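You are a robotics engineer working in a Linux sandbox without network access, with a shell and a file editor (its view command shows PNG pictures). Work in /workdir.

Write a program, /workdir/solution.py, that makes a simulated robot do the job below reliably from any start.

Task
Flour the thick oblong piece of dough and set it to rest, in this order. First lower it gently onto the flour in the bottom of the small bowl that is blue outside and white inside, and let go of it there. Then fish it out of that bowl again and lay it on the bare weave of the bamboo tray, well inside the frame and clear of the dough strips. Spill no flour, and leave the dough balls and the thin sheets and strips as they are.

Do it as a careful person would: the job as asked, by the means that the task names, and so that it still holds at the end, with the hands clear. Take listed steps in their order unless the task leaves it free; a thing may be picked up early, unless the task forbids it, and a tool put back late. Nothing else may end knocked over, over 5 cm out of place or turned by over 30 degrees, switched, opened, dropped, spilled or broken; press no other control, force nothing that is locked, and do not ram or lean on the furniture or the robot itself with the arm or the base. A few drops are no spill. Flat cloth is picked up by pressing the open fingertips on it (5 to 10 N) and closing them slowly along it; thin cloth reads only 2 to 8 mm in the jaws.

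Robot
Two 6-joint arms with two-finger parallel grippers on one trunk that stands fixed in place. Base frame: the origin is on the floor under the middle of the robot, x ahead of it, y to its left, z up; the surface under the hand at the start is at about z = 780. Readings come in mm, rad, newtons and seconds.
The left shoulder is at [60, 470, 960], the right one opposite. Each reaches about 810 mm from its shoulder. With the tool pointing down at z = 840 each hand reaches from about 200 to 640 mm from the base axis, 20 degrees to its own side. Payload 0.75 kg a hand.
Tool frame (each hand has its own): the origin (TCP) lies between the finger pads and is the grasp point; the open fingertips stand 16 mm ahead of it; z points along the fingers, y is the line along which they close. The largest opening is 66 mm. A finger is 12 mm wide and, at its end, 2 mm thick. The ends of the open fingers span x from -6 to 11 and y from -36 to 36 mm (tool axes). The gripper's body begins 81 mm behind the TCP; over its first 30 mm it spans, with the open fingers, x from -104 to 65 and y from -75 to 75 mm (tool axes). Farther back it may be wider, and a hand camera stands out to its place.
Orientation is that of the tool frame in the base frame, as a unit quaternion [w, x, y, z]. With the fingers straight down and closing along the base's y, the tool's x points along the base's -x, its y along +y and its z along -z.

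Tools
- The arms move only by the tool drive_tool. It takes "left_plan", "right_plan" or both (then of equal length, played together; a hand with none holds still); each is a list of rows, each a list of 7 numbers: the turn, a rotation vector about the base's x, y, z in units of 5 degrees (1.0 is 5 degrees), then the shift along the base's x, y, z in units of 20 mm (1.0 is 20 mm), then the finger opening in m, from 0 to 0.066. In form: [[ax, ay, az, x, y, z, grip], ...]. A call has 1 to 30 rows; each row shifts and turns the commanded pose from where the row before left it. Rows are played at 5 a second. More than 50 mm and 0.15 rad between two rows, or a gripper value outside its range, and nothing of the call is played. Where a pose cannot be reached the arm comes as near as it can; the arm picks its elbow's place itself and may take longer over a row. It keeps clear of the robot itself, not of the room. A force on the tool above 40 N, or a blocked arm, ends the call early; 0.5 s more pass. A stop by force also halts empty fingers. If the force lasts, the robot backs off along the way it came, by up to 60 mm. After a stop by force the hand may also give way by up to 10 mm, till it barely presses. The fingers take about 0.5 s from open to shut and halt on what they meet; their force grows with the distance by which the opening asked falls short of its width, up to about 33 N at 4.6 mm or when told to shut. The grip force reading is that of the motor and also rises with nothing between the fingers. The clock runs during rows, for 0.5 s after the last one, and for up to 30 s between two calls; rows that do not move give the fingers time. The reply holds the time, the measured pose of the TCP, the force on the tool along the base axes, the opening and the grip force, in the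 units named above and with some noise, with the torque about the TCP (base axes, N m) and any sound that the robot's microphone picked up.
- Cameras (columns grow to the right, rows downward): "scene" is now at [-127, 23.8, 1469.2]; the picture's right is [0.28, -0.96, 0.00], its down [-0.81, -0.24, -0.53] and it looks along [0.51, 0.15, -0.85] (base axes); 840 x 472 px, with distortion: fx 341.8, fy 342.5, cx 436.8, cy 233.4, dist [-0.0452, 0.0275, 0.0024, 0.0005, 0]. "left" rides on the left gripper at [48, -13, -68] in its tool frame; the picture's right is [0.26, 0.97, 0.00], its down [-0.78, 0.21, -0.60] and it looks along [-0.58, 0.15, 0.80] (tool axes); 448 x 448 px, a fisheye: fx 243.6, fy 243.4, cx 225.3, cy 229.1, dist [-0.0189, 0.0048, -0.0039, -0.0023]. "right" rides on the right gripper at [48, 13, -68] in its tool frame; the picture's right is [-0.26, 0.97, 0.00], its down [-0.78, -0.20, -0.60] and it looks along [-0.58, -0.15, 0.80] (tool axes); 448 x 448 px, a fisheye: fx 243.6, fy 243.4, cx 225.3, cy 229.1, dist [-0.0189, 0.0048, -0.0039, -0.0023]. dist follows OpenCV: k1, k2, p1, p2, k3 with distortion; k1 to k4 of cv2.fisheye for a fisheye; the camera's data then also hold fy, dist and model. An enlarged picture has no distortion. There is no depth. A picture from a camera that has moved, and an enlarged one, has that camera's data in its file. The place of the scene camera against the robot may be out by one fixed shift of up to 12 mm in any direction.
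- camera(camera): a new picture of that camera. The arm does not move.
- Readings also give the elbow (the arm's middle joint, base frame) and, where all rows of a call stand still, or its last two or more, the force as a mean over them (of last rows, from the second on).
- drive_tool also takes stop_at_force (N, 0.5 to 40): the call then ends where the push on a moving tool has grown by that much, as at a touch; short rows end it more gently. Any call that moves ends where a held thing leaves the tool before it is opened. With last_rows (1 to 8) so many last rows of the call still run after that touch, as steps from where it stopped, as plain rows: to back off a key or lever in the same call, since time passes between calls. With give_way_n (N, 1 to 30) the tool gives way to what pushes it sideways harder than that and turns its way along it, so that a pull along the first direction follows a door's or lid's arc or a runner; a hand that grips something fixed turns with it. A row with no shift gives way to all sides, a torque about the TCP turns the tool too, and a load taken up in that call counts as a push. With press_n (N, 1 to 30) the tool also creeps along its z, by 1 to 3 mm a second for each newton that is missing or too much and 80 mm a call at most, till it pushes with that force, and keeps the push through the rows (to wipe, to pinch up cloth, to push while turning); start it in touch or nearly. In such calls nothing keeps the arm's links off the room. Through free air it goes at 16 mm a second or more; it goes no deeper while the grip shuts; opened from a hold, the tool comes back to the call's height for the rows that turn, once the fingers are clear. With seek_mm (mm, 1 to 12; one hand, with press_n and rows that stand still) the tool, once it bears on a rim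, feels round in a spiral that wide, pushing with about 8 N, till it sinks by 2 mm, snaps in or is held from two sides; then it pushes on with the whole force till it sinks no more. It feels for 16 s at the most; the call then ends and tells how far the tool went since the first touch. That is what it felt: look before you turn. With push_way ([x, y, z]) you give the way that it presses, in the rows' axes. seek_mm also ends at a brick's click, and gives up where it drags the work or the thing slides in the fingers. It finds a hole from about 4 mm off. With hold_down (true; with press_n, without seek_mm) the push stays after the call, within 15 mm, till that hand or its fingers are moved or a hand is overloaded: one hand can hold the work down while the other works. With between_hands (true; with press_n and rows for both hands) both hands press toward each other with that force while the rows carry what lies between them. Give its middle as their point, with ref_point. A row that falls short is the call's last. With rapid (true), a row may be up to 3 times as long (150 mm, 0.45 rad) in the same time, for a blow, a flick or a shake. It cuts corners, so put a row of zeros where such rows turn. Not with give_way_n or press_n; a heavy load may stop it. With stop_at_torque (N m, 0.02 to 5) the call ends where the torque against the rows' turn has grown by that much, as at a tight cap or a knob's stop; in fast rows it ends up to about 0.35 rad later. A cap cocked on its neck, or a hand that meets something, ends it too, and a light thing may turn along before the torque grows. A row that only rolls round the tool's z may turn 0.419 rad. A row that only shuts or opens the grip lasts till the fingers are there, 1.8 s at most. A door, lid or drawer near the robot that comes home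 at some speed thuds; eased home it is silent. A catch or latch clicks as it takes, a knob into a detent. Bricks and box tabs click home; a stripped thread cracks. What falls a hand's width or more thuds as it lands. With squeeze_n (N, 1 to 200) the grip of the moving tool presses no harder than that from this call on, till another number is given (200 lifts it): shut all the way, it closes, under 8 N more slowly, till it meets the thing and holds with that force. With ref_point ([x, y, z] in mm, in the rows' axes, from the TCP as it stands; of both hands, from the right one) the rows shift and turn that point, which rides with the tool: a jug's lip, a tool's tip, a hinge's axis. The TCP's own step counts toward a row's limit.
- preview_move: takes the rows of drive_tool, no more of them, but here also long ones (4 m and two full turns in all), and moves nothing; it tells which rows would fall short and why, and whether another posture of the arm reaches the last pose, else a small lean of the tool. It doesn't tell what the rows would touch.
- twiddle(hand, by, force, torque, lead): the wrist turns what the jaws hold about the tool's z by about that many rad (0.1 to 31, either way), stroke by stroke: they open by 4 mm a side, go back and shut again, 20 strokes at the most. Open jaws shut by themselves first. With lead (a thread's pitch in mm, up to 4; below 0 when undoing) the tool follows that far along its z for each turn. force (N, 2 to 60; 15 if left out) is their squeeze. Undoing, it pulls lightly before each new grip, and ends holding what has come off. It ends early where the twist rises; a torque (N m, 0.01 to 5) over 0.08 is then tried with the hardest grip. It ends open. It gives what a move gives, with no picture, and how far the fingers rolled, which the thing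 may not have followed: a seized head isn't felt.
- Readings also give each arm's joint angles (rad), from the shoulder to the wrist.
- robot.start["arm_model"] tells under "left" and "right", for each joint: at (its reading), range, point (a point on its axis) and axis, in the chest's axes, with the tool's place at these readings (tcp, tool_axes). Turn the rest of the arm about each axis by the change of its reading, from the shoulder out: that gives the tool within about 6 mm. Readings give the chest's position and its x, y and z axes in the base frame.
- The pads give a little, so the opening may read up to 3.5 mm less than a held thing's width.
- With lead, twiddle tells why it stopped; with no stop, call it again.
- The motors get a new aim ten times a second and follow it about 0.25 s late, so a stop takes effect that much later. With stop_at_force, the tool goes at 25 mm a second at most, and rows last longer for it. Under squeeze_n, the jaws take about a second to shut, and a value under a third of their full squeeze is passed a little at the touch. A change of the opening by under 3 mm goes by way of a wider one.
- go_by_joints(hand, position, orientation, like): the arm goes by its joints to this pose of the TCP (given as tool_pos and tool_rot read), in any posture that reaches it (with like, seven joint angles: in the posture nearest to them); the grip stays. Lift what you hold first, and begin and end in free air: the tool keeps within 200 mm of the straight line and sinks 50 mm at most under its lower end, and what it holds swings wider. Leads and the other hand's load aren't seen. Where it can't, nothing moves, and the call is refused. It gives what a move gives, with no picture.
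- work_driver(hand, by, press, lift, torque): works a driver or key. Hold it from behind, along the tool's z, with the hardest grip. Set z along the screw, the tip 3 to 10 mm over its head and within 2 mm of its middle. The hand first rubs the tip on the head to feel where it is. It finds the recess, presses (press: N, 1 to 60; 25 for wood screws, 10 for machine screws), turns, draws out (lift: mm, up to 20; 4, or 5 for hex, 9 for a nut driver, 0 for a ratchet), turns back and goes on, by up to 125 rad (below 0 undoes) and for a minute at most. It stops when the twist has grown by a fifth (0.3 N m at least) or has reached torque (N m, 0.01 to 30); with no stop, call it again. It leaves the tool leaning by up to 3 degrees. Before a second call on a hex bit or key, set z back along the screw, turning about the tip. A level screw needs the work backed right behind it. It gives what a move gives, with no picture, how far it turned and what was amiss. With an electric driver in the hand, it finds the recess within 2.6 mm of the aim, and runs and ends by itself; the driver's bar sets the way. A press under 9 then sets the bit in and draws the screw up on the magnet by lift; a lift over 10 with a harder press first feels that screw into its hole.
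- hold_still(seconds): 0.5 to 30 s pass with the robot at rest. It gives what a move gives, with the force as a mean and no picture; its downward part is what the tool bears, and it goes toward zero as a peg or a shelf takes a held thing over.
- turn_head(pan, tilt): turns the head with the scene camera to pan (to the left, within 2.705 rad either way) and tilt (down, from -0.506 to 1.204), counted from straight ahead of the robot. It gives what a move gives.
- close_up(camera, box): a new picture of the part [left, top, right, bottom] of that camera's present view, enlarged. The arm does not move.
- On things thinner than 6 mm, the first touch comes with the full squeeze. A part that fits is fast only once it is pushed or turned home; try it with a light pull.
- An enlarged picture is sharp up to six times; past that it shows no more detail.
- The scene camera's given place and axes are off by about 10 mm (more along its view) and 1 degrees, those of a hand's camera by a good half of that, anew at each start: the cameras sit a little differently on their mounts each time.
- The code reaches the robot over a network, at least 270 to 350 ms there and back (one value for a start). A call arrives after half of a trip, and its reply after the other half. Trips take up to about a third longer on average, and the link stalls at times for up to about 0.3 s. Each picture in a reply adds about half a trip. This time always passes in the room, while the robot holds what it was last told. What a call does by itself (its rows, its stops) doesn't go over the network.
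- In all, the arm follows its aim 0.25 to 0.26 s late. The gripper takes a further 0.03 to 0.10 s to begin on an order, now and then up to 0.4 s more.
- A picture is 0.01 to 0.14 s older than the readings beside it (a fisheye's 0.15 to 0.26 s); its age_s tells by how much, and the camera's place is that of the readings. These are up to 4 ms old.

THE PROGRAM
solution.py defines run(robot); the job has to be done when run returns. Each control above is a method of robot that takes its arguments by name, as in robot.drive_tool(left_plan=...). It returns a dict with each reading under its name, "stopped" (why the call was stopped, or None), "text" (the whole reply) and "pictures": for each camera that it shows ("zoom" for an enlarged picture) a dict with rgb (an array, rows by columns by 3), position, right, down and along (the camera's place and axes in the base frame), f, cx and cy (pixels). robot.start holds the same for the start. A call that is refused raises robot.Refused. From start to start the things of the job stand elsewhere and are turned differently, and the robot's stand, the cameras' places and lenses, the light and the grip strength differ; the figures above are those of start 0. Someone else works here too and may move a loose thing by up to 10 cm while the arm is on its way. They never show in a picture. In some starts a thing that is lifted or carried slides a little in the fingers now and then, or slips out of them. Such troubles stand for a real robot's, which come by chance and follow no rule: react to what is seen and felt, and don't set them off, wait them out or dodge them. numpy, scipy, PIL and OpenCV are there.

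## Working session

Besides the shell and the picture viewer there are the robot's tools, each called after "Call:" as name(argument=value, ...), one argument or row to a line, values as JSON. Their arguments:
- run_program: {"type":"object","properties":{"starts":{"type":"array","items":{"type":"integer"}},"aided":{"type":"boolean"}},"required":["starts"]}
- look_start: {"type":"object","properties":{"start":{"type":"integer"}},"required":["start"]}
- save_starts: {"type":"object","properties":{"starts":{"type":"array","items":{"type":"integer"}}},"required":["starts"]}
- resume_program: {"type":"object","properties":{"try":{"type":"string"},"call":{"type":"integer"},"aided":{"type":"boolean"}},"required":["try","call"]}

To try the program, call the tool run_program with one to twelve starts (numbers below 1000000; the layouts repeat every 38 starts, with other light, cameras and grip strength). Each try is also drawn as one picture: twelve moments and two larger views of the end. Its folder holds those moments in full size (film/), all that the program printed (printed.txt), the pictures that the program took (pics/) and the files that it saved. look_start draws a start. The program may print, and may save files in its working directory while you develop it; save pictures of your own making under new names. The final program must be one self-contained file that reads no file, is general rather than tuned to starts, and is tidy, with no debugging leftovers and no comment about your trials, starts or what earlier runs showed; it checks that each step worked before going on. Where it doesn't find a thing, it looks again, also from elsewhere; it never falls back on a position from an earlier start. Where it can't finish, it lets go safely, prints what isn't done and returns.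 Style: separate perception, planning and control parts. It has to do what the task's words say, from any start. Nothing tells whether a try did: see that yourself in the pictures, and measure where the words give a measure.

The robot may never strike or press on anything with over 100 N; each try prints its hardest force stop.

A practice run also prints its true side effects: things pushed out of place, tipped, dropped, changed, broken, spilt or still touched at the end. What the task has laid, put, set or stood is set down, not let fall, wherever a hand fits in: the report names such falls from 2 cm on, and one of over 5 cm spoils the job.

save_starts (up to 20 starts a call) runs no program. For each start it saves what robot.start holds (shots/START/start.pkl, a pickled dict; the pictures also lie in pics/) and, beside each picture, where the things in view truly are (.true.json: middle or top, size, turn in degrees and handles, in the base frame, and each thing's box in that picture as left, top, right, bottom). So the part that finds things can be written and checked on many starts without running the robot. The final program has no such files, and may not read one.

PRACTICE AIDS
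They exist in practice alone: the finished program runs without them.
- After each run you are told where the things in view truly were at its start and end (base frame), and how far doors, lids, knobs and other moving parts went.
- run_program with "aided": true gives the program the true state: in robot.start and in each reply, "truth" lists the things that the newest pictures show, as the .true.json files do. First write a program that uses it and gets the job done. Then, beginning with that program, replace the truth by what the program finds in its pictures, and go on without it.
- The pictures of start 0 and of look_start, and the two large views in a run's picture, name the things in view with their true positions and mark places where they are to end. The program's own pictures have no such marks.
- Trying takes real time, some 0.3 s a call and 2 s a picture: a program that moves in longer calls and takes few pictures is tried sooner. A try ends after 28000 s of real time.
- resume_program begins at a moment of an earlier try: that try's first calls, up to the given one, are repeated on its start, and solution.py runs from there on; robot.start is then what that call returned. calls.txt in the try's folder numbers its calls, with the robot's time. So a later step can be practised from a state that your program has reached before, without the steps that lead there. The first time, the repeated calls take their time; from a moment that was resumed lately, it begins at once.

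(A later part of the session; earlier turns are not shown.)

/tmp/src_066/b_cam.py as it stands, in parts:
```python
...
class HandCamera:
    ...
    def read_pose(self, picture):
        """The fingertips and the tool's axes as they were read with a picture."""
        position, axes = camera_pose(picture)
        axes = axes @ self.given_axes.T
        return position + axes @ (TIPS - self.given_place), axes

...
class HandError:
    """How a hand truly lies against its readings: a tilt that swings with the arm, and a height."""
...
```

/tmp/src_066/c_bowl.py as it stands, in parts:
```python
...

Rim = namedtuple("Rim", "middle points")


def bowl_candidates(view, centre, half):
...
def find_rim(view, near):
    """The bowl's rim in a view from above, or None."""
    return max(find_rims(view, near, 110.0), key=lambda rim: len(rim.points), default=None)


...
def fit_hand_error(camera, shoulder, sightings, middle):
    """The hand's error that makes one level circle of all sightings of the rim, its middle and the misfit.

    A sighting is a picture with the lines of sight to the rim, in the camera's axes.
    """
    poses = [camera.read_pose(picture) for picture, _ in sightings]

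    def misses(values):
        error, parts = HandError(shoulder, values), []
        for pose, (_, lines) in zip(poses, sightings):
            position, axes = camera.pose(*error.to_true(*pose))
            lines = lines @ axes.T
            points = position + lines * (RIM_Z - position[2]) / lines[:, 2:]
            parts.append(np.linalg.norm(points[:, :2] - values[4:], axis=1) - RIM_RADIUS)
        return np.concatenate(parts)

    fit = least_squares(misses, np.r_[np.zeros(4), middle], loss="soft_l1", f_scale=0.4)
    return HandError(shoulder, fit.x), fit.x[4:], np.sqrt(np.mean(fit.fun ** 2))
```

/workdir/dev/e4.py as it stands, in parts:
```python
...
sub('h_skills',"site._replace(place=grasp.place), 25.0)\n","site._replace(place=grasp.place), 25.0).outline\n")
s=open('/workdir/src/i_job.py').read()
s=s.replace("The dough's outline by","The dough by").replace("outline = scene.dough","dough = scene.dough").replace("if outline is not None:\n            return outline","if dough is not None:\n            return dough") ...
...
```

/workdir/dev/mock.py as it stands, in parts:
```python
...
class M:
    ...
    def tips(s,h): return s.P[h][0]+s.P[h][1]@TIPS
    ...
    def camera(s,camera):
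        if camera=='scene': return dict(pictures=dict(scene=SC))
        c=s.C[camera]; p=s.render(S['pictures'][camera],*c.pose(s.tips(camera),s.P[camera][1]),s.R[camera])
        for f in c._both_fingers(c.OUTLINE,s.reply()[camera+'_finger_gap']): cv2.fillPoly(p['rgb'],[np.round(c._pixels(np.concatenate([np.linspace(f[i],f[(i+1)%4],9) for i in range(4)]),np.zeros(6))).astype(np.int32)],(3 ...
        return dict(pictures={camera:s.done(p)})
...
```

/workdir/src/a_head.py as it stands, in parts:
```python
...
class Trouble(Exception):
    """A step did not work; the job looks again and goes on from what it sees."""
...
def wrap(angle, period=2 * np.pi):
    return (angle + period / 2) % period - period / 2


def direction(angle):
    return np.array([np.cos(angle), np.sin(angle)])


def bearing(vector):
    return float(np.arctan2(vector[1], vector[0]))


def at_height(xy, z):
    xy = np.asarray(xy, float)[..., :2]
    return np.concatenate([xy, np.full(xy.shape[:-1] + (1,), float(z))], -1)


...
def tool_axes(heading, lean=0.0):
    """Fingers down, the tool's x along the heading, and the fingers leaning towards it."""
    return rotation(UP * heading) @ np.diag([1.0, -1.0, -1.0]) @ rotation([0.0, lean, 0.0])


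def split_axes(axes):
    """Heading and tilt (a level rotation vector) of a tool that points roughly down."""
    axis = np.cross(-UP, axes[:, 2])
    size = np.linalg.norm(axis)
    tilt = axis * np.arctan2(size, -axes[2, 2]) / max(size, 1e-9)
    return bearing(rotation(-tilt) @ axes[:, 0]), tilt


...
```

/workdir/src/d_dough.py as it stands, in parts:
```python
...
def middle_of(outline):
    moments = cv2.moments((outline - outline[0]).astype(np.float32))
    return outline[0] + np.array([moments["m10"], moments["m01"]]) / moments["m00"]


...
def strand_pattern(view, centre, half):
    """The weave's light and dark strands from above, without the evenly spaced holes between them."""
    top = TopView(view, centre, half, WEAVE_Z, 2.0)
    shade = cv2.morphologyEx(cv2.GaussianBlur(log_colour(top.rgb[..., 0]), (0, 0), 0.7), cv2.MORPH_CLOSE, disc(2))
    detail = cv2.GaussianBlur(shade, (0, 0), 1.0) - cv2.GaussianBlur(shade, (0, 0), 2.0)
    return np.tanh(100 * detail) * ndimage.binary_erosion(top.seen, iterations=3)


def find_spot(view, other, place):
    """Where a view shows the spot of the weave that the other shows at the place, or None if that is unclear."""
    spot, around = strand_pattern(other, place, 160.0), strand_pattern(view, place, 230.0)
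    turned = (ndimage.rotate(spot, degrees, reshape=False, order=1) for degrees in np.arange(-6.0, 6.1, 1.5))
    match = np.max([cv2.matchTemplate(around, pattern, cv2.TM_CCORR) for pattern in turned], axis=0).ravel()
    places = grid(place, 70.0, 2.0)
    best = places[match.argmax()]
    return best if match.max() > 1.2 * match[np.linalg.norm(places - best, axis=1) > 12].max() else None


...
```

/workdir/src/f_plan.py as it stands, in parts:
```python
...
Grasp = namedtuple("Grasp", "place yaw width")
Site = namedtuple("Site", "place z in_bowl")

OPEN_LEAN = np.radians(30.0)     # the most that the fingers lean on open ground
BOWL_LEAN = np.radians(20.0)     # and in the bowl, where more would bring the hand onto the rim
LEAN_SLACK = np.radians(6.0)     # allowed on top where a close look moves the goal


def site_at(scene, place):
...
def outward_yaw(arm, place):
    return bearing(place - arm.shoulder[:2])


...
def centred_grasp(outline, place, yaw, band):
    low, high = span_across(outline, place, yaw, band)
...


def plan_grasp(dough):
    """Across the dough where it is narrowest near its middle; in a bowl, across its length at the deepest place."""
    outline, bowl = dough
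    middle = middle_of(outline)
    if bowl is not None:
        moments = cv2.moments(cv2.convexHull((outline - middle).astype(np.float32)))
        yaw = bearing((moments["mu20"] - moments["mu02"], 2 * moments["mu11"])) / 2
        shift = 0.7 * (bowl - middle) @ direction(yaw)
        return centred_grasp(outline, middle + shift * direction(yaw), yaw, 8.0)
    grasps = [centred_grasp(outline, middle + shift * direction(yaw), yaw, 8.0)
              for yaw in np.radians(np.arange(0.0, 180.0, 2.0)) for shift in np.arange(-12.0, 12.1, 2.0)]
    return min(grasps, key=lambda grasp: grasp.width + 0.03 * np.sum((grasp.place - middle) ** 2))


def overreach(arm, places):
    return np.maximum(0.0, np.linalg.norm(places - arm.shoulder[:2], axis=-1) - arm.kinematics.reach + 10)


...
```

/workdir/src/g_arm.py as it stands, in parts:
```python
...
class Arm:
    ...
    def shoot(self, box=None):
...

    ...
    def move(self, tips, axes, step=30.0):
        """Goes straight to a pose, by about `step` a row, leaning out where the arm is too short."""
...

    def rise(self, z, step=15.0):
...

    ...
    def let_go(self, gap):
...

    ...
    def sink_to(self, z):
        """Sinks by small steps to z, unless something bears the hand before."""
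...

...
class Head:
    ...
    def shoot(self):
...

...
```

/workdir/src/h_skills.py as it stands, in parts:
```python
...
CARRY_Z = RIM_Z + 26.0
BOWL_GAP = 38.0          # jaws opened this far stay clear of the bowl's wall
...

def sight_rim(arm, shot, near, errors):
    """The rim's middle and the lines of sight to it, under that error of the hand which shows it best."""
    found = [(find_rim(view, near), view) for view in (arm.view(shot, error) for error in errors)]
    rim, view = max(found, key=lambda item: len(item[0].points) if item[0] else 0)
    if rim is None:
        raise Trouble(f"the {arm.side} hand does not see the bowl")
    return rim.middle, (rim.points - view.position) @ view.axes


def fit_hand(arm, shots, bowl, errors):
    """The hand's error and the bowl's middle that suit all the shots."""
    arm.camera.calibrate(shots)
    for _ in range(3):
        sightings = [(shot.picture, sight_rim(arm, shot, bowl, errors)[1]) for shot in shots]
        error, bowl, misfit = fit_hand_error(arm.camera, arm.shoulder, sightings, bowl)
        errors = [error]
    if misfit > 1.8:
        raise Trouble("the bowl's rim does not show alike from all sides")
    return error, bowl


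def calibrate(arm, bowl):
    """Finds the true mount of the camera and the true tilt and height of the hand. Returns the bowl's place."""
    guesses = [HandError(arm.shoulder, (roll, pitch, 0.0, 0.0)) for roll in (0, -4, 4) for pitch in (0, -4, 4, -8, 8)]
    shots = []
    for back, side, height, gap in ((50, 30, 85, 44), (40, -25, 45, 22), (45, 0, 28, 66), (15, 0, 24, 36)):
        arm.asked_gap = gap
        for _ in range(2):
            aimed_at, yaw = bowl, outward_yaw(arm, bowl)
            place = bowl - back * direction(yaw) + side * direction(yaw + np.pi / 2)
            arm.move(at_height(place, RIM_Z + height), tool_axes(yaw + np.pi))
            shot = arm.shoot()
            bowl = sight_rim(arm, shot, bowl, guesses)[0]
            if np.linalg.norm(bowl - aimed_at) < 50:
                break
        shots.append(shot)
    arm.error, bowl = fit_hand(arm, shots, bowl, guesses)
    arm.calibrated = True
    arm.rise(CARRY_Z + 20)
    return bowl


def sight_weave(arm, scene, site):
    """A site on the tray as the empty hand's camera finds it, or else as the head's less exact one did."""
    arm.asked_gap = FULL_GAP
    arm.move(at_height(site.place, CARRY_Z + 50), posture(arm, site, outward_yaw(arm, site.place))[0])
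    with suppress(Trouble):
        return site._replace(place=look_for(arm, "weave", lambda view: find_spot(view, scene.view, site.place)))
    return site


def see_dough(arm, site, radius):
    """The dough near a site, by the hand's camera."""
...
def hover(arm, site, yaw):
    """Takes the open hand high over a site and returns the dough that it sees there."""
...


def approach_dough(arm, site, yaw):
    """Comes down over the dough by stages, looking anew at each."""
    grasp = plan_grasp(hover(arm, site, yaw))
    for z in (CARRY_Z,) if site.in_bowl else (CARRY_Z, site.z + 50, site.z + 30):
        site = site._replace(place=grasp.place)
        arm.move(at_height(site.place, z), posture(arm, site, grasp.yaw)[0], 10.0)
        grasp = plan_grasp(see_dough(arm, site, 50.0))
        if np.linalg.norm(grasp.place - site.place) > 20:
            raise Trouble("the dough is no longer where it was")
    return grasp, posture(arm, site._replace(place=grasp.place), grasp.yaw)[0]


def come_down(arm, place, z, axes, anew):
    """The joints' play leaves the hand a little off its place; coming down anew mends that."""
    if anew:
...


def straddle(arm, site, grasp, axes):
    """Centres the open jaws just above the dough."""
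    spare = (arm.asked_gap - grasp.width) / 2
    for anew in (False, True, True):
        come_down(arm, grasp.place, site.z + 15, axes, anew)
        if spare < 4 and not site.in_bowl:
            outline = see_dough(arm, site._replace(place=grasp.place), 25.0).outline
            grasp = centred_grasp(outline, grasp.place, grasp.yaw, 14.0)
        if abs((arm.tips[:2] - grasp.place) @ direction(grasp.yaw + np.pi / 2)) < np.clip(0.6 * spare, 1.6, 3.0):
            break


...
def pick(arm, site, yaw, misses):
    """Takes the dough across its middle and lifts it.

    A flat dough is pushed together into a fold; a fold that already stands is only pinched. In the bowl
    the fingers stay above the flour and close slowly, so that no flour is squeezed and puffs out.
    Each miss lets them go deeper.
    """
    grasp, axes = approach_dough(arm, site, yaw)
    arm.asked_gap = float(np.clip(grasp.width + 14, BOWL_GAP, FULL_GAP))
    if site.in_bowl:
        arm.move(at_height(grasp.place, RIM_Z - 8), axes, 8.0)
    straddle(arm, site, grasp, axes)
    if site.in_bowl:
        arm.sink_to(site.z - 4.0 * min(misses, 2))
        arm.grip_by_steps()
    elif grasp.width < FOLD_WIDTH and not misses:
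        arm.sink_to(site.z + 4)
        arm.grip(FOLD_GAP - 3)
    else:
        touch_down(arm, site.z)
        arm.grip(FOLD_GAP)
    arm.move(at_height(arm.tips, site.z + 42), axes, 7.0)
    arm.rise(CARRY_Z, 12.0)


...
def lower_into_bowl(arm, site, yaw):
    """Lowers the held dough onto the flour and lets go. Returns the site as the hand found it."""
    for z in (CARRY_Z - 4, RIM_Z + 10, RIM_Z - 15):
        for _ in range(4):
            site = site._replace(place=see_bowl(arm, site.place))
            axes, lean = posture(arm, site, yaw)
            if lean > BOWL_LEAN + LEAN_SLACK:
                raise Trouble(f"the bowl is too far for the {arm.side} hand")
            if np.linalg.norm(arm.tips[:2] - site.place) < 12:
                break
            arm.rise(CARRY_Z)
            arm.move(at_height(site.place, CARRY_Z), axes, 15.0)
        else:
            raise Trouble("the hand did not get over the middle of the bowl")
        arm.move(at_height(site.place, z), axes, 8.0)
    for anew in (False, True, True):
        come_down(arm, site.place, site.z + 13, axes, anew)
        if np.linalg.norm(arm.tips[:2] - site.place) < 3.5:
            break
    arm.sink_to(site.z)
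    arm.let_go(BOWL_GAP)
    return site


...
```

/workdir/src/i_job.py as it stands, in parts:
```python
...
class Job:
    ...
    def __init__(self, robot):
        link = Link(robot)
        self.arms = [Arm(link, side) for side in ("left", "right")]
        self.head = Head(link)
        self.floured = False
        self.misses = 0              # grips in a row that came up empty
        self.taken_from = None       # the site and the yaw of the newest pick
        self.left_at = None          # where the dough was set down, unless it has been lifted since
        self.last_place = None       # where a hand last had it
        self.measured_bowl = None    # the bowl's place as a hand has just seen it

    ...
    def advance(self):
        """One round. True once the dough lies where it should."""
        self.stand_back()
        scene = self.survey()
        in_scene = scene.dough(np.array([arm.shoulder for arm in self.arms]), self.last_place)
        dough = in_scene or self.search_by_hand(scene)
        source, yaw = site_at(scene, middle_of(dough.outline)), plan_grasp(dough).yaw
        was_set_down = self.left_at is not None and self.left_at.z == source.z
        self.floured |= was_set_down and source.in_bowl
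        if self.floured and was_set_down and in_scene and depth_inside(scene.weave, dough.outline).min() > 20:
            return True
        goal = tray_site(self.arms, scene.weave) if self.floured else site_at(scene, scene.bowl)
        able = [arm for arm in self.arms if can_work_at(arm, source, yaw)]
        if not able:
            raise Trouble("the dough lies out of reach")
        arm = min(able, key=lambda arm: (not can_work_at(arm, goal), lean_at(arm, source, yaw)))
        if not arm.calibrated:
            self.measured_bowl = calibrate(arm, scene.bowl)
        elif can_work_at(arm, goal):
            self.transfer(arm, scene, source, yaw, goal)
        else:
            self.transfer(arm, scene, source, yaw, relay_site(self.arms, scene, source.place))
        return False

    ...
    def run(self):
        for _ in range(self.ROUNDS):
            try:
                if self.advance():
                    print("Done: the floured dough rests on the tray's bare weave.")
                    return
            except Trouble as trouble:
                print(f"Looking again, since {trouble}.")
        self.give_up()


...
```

```bash
cd /workdir; cp -r src /tmp/src_075; python - <<'E'
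def sub(f,a,b):
    s=open('src/'+f).read(); assert s.count(a)==1,(f,a); open('src/'+f,'w').write(s.replace(a,b))
sub('d_dough.py','''    spot, around = strand_pattern(other, place, 160.0), strand_pattern(view, place, 230.0)
    turned = (ndimage.rotate(spot, degrees, reshape=False, order=1) for degrees in np.arange(-6.0, 6.1, 1.5))
    match = np.max([cv2.matchTemplate(around, pattern, cv2.TM_CCORR) for pattern in turned], axis=0).ravel()
''','''    spot, around = strand_pattern(other, place, 110.0), strand_pattern(view, place, 180.0)
    warps = [cv2.getRotationMatrix2D((len(spot) / 2,) * 2, degrees, scale)
             for degrees in np.linspace(-6.0, 6.0, 9) for scale in np.linspace(0.9, 1.1, 11)]
    patterns = (cv2.warpAffine(spot, warp, spot.shape) for warp in warps)
    match = np.max([cv2.matchTemplate(around, pattern, cv2.TM_CCORR) for pattern in patterns], axis=0).ravel()
''')
sub('d_dough.py','> 1.2 * match','> 1.35 * match')
sub('f_plan.py','''Site = namedtuple("Site", "place z in_bowl")
''','''Site = namedtuple("Site", "place z in_bowl crease", defaults=[None])
Crease = namedtuple("Crease", "offset yaw")      # the line where the jaws let go, from the middle of the bowl
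''')
s=open('src/f_plan.py').read()
a=s.index('def plan_grasp'); b=s.index('def overreach')
s=s[:a]+'''def plan_grasp(dough, crease=None):
    """Across the dough where it is narrowest near its middle; in a bowl, always across its length."""
    outline, bowl = dough
    middle = middle_of(outline)
    yaws = np.radians(np.arange(0.0, 180.0, 2.0))
    if bowl is not None:
        moments = cv2.moments(cv2.convexHull((outline - middle).astype(np.float32)))
        yaws = [bearing((moments["mu20"] - moments["mu02"], 2 * moments["mu11"])) / 2]
    grasps = [centred_grasp(outline, middle + shift * direction(yaw), yaw, 8.0)
              for yaw in yaws for shift in np.arange(-12.0, 12.1, 2.0)]
    best = min(grasps, key=lambda grasp: grasp.width + 0.03 * np.sum((grasp.place - middle) ** 2))
    return best if crease is None else onto_crease(best, bowl, crease)


def onto_crease(grasp, bowl, crease):
    """The grasp moved to where the jaws let go, which is more exact, unless the dough has shifted since."""
    across = direction(crease.yaw + np.pi / 2)
    shift = (bowl + crease.offset - grasp.place) @ across
    if abs(shift) > 8 or abs(wrap(grasp.yaw - crease.yaw, np.pi)) > 0.25:
        return grasp
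    return Grasp(grasp.place + shift * across, crease.yaw, min(grasp.width, CREASE_WIDTH))


'''+s[b:]
s=s.replace('''# allowed on top where a close look moves the goal
''','''# allowed on top where a close look moves the goal
CREASE_WIDTH = 24.0              # the most that the fold spreads at the fingertips' level once it is let go
''')
open('src/f_plan.py','w').write(s)
sub('h_skills.py','grasp = plan_grasp(hover(arm, site, yaw))','grasp = plan_grasp(hover(arm, site, yaw), site.crease)')
sub('h_skills.py','plan_grasp(see_dough(arm, site, 50.0))','plan_grasp(see_dough(arm, site, 50.0), site.crease)')
sub('h_skills.py','''    for anew in (False, True, True):
        come_down(arm, grasp.place, site.z + 15, axes, anew)''','''    leeway = 1.3 if site.in_bowl else np.clip(0.6 * spare, 1.6, 3.0)
    for anew in (False, True, True, True):
        come_down(arm, grasp.place, site.z + 15, axes, anew)''')
sub('h_skills.py','< np.clip(0.6 * spare, 1.6, 3.0):','< leeway:')
sub('h_skills.py','''    the fingers stay above the flour and close slowly, so that no flour is squeezed and puffs out.
    Each miss lets them go deeper.''','''    the fingers stay above the flour and close slowly right on the fold, since a dough that is dragged
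    through the flour flicks it out. Each miss lets them go deeper.''')
sub('h_skills.py','arm.sink_to(site.z - 4.0 * min(misses, 2))','arm.sink_to(site.z + 2 - 4 * min(misses, 2))')
sub('h_skills.py','''    arm.let_go(BOWL_GAP)
    return site
''','''    tips, axes = arm.pose
    arm.let_go(BOWL_GAP)
    return site._replace(crease=Crease(tips[:2] - site.place, split_axes(axes)[0]))
''')
sub('i_job.py','''        self.floured |= was_set_down and source.in_bowl
''','''        if was_set_down and source.in_bowl:
            self.floured, source = True, source._replace(crease=self.left_at.crease)
''')
s=open('src/h_skills.py').read()
a=s.index('def sight_rim'); b=s.index('def sight_weave')
s=s[:a]+'''def sight_rim(arm, shot, near, errors):
    """The rim in a shot, under that error of the hand which shows it best, or None."""
    found = [(find_rim(view, near), view) for view in (arm.view(shot, error) for error in errors)]
    rim, view = max(found, key=lambda item: len(item[0].points) if item[0] else 0)
    return rim and Sighting(shot.picture, (rim.points - view.position) @ view.axes, rim.middle)


def fit_hand(arm, shots, bowl, errors):
    """The hand's error and the bowl's middle that suit the shots."""
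    arm.camera.calibrate(shots)
    for least in (2, 3, 3):
        sightings = list(filter(None, (sight_rim(arm, shot, bowl, errors) for shot in shots)))
        if len(sightings) < least:
            raise Trouble(f"the {arm.side} hand does not see the bowl's rim well enough")
        error, bowl, misfit = fit_hand_error(arm.camera, arm.shoulder, sightings, bowl)
        errors = [error]
    if misfit > 1.8:
        raise Trouble("the bowl's rim does not show alike from all sides")
    return error, bowl


def calibrate(arm, bowl, z):
    """Finds the true mount of the camera and the true tilt and height of the hand. Returns the bowl's place.

    The hand looks at the bowl's rim from four places above z, and follows a bowl that is found elsewhere.
    """
    guesses = [HandError(arm.shoulder, (roll, pitch, 0.0, 0.0)) for roll in (0, -4, 4) for pitch in (0, -4, 4, -8, 8)]
    shots = []
    for back, side, height, gap in ((50, 30, 85, 44), (40, -25, 45, 22), (45, 0, 28, 66), (15, 0, 24, 36)):
        arm.asked_gap = gap
        for _ in range(2):
            aimed_at, yaw = bowl, outward_yaw(arm, bowl)
            place = bowl - back * direction(yaw) + side * direction(yaw + np.pi / 2)
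            arm.move(at_height(place, z + height), tool_axes(yaw + np.pi))
            shot = arm.shoot()
            sighting = sight_rim(arm, shot, bowl, guesses)
            bowl = sighting.middle if sighting else bowl
            if np.linalg.norm(bowl - aimed_at) < 50:
                break
        shots.append(shot)
    arm.error, bowl = fit_hand(arm, shots, bowl, guesses)
    arm.calibrated = True
    arm.rise(CARRY_Z + 20)
    return bowl


'''+s[b:]
open('src/h_skills.py','w').write(s)
sub('c_bowl.py','''Rim = namedtuple("Rim", "middle points")
''','''Rim = namedtuple("Rim", "middle points")
Sighting = namedtuple("Sighting", "picture lines middle")    # with the lines of sight to the rim, in camera axes
''')
sub('c_bowl.py','''its middle and the misfit.

    A sighting is a picture with the lines of sight to the rim, in the camera's axes.
    """
    poses = [camera.read_pose(picture) for picture, _ in sightings]''','''its middle and the misfit."""
    poses = [camera.read_pose(sighting.picture) for sighting in sightings]''')
sub('c_bowl.py','''        for pose, (_, lines) in zip(poses, sightings):''','''        for pose, sighting in zip(poses, sightings):''')
sub('c_bowl.py','lines = lines @ axes.T','lines = sighting.lines @ axes.T')
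sub('i_job.py','calibrate(arm, scene.bowl)','calibrate(arm, scene.bowl, RIM_Z + 10 * (self.troubles % 3))')
sub('i_job.py','''        self.misses = 0              # grips''','''        self.troubles = 0            # rounds that ended in trouble
        self.misses = 0              # grips''')
sub('i_job.py','''                print(f"Looking again''','''                self.troubles += 1
                print(f"Looking again''')
E
dev/build.sh; cd dev; sed -n 1,200p mock.py | cut -c1-200
```

```text
1418 solution.py
"""Crude offline stand-in: ideal arms, flat scene. usage: mock.py event[,event] [bowlx bowly]"""
import sys,os,io,contextlib,lib
from lib import *
L=log('019_start1'); S=L[0][2]; ZO=L[5][2]['pictures']['zoom']; SC=L[4][2]['pictures']['scene']
TEX=TopView(View(ZO),(600,130),(520,800),789,2.); sc=Scene(View(ZO))
T=TEX.rgb.copy(); wood=np.median(T[bare_table(TEX)],0); T[~TEX.seen]=wood
for c,r in((sc.bowl+(25,5),125),(middle_of(sc.dough(np.array([[60,-470,0]]),None).outline),60)): T[np.linalg.norm(TEX.xy-c,axis=-1)<r]=wood
TRAY=ndimage.distance_transform_edt(~TEX.mask(cv2.convexHull(np.float32(sc.weave))[:,0]))*2<70
def rays(p):
    v=View(p); h,w=v.rgb.shape[:2]; g=np.stack(np.meshgrid(np.arange(w),np.arange(h)),-1); n=(g-v.centre)/v.focal
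    if not v.fisheye: return np.dstack([n,np.ones((h,w))])
    r=np.linalg.norm(n,axis=-1)+1e-9; A=np.linspace(0,1.4,200); a=np.interp(r,v._fisheye_radius(A),A)
    return np.dstack([n*(np.sin(a)/r)[...,None],np.cos(a)])
class M:
    class Refused(Exception): pass
    def __init__(s,ev,bowl):
        s.ev=set(ev); s.bowl=np.array(bowl,float); s.d=np.array([427.,-215,780]); s.yaw=np.pi/2; s.pinched=False; s.held=None; s.tray=np.zeros(2); s.n=0; s.picks=0
        s.P={h:pose(S,h) for h in('left','right')}; s.g={h:66. for h in s.P}; s.start=S
        s.C={h:HandCamera(S['pictures'][h],*s.P[h]) for h in s.P}; s.R={h:rays(S['pictures'][h]) for h in s.P}; s.R['zoom']=rays(ZO)
    def tips(s,h): return s.P[h][0]+s.P[h][1]@TIPS
    def floor(s,p):
        if np.linalg.norm(p[:2]-s.bowl)<70: return 788.5
        return 789. if lookup(TRAY,TEX.pixel(p[:2]-s.tray)[None,None])[0,0]>.5 else 780.
    def fire(s,e,c):
        if e in s.ev and c: s.ev.remove(e); print('  EVENT',e,file=sys.stderr); return True
    def reply(s,stop=None):
        r={k:v for k,v in S.items() if k not in('pictures','truth')}; s.n+=1; r.update(t=s.n,stopped=stop,text='')
        for h,(p,R) in s.P.items():
            r[h+'_tool_pos']=p.tolist(); r[h+'_tool_rot']=np.roll(Rotation.from_matrix(R).as_quat(),1).tolist(); r[h+'_finger_gap']=max(s.g[h],9. if s.held==h else 0); r[h+'_finger_force']=4.*(s.held=
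        return r
    def drop(s):
        s.held=None; f=s.floor(s.d); print(f'  released at {s.d.round()} fall {s.d[2]-f:.0f} bowl off {np.linalg.norm(s.d[:2]-s.bowl):.0f}',file=sys.stderr); s.d[2]=f
        if f==788.5: s.d[:2]=s.bowl+np.clip(s.d[:2]-s.bowl,-8,8)
    def drive_tool(s,left_plan=None,right_plan=None,**k):
        h='left' if left_plan else 'right'; rows=left_plan or right_plan; assert 1<=len(rows)<=30; json.dumps(rows)
        for r in rows:
            r=np.array(r); assert np.linalg.norm(r[3:6])*20<=50 and np.radians(np.linalg.norm(r[:3])*5)<=.15 and 0<=r[6]<=.066,r
            p,R=s.P[h]; t0=s.tips(h); h0=split_axes(R)[0]; s.P[h]=(p+r[3:6]*20,rotation(np.radians(r[:3]*5))@R); t=s.tips(h)
            s.P[h][0][2]+=max(0,s.floor(t)-t[2]); t=s.tips(h); g0,s.g[h]=s.g[h],r[6]*1000
            if t[2]<848 and 50<np.linalg.norm(t[:2]-s.bowl)<95: print('  HIT BOWL',t,file=sys.stderr)
            if s.held==h:
                s.d=s.d+t-t0; s.yaw+=split_axes(s.P[h][1])[0]-h0
                if s.g[h]>12: s.drop()
                elif s.fire('slip1',t[2]>860 and t[1]>-120) or s.fire('slipbowl',t[2]>860 and np.linalg.norm(t[:2]-s.bowl)<20) or s.fire('slip2',t[1]>280) or s.fire('sliptray',t[0]>610 and t[1]>200) o
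                    s.drop(); return s.reply('stopped: the held thing left the tool')
            elif s.g[h]<12<=g0 and np.linalg.norm(t-s.d)<22 and not s.held: s.held=h; s.pinched=True; s.picks+=1; print('  picked',h,(t-s.d).round(1),file=sys.stderr)
            if s.fire('dough',np.linalg.norm(t-s.d)<150) or s.fire('doughlate',np.linalg.norm(t-s.d)<45): s.d+=(-80,55,0); s.yaw+=.4
            if s.fire('bowl',np.linalg.norm(t[:2]-s.bowl)<150) or s.fire('bowl2',s.held and np.linalg.norm(t[:2]-s.bowl)<150) or s.fire('bowl3',s.picks and h=='left' and np.linalg.norm(t[:2]-s.bowl)<1
                if not s.held and np.linalg.norm(s.d[:2]-s.bowl)<30: s.d[:2]+=(-10,-99)
                s.bowl+=(-10,-99)
            if s.fire('bowlfar',s.held and np.linalg.norm(t[:2]-s.bowl)<150): s.bowl+=(35,93)
            if s.fire('tray',s.held and t[1]>250): s.tray+=(-50,80)
            if s.fire('force',s.held and t[2]>860 and t[1]>-150): return s.reply('stopped: the arm is blocked')
        return s.reply()
    def hold_still(s,seconds): assert seconds>=.5; return s.reply()
    def turn_head(s,pan,tilt): return s.reply()
    def render(s,p,pos,ax,R):
        D=R@ax.T; D[...,2]=np.minimum(D[...,2],-1e-3); at=lambda z:pos[:2]+D[...,:2]*((z-pos[2])/D[...,2:])
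        q=at(789.); im=lookup(T,TEX.pixel(q)); im[lookup(TRAY,TEX.pixel(q))>.5]=wood; m=lookup(TRAY,TEX.pixel(q-s.tray))>.5; im[m]=lookup(T,TEX.pixel(q-s.tray))[m]
        for z,r in((800,48),(818,61),(832,68),(840,72)): im[np.linalg.norm(at(z)-s.bowl,axis=-1)<r]=(20,50,110)
        rim=np.linalg.norm(at(848.)-s.bowl,axis=-1)<74; im[rim]=(225,222,212)
        q=at(s.d[2]+7)-s.d[:2]; a=np.abs(q@direction(s.yaw)); b=np.abs(q@direction(s.yaw+np.pi/2))
        im[((a<46)&(b<np.clip(a,8,26))) if s.pinched else (a<38)&(b<30.5)]=(225,215,140)
        return dict(p,rgb=im,position=pos.tolist(),right=ax[:,0].tolist(),down=ax[:,1].tolist(),along=ax[:,2].tolist())
    def done(s,p): p['rgb']=np.clip(cv2.GaussianBlur(p['rgb'],(0,0),.7)+np.random.normal(0,1,p['rgb'].shape),0,255).astype(np.uint8); return p
    def camera(s,camera):
        if camera=='scene': return dict(pictures=dict(scene=SC))
        c=s.C[camera]; p=s.render(S['pictures'][camera],*c.pose(s.tips(camera),s.P[camera][1]),s.R[camera])
        for f in c._both_fingers(c.OUTLINE,s.reply()[camera+'_finger_gap']): cv2.fillPoly(p['rgb'],[np.round(c._pixels(np.concatenate([np.linspace(f[i],f[(i+1)%4],9) for i in range(4)]),np.zeros(6))).
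        return dict(pictures={camera:s.done(p)})
    def close_up(s,camera,box):
        if camera!='scene':
            assert box[2]>box[0] and box[3]>box[1]
            R=s.R[camera]; a,b=R[box[1],box[0]],R[box[3]-1,box[2]-1]; a=a[:2]/a[2]; b=b[:2]/b[2]; f=448/(b-a).max(); c=224-f*(a+b)/2
            p={k:v for k,v in S['pictures'][camera].items() if k not in('fy','dist','model')}; p.update(f=f,cx=c[0],cy=c[1])
            return dict(pictures=dict(zoom=s.done(s.render(p,*s.C[camera].pose(s.tips(camera),s.P[camera][1]),rays(p)))))
        return dict(pictures=dict(zoom=s.done(s.render(ZO,*camera_pose(ZO),s.R['zoom']))))
os.chdir('/tmp'); G={}; exec(open('/workdir/solution.py').read(),G); G['Arm'].PLAY*=.1
for ev in sys.argv[1].split():
    print('##',ev,file=sys.stderr); m=M(ev.split(','),sys.argv[2:4] or (300,90)); out=io.StringIO()
    with contextlib.redirect_stdout(out): G['run'](m)
    o=out.getvalue(); open('/tmp/mock.txt','w').write(o)
    if 'Traceback' in o: print(o[o.index('Traceback'):].strip()[-900:],file=sys.stderr)
    print(*[l for l in o.split('\n') if l.startswith(('Look','Done','Not'))][-6:],m.n,'calls',sep=' | ',file=sys.stderr)
```

```bash
cd /workdir/dev; timeout 500 python mock.py "none bowl" 2>&1 | tail -20
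```

```text
## none
  picked right [0.1 0.8 3. ]
  released at [300.  89. 801.] fall 12 bowl off 1
  picked left [ 0.6  2.9 16.8]
  released at [624. 385. 780.] fall -9 bowl off 438
Done: the floured dough rests on the tray's bare weave. | 91 | calls
## bowl
  EVENT bowl
  picked right [0.2 0.1 2.8]
  released at [290. -10. 801.] fall 13 bowl off 1
  picked left [ 0.2  3.3 16.8]
  released at [625. 376. 781.] fall -8 bowl off 510
Done: the floured dough rests on the tray's bare weave. | 94 | calls
```

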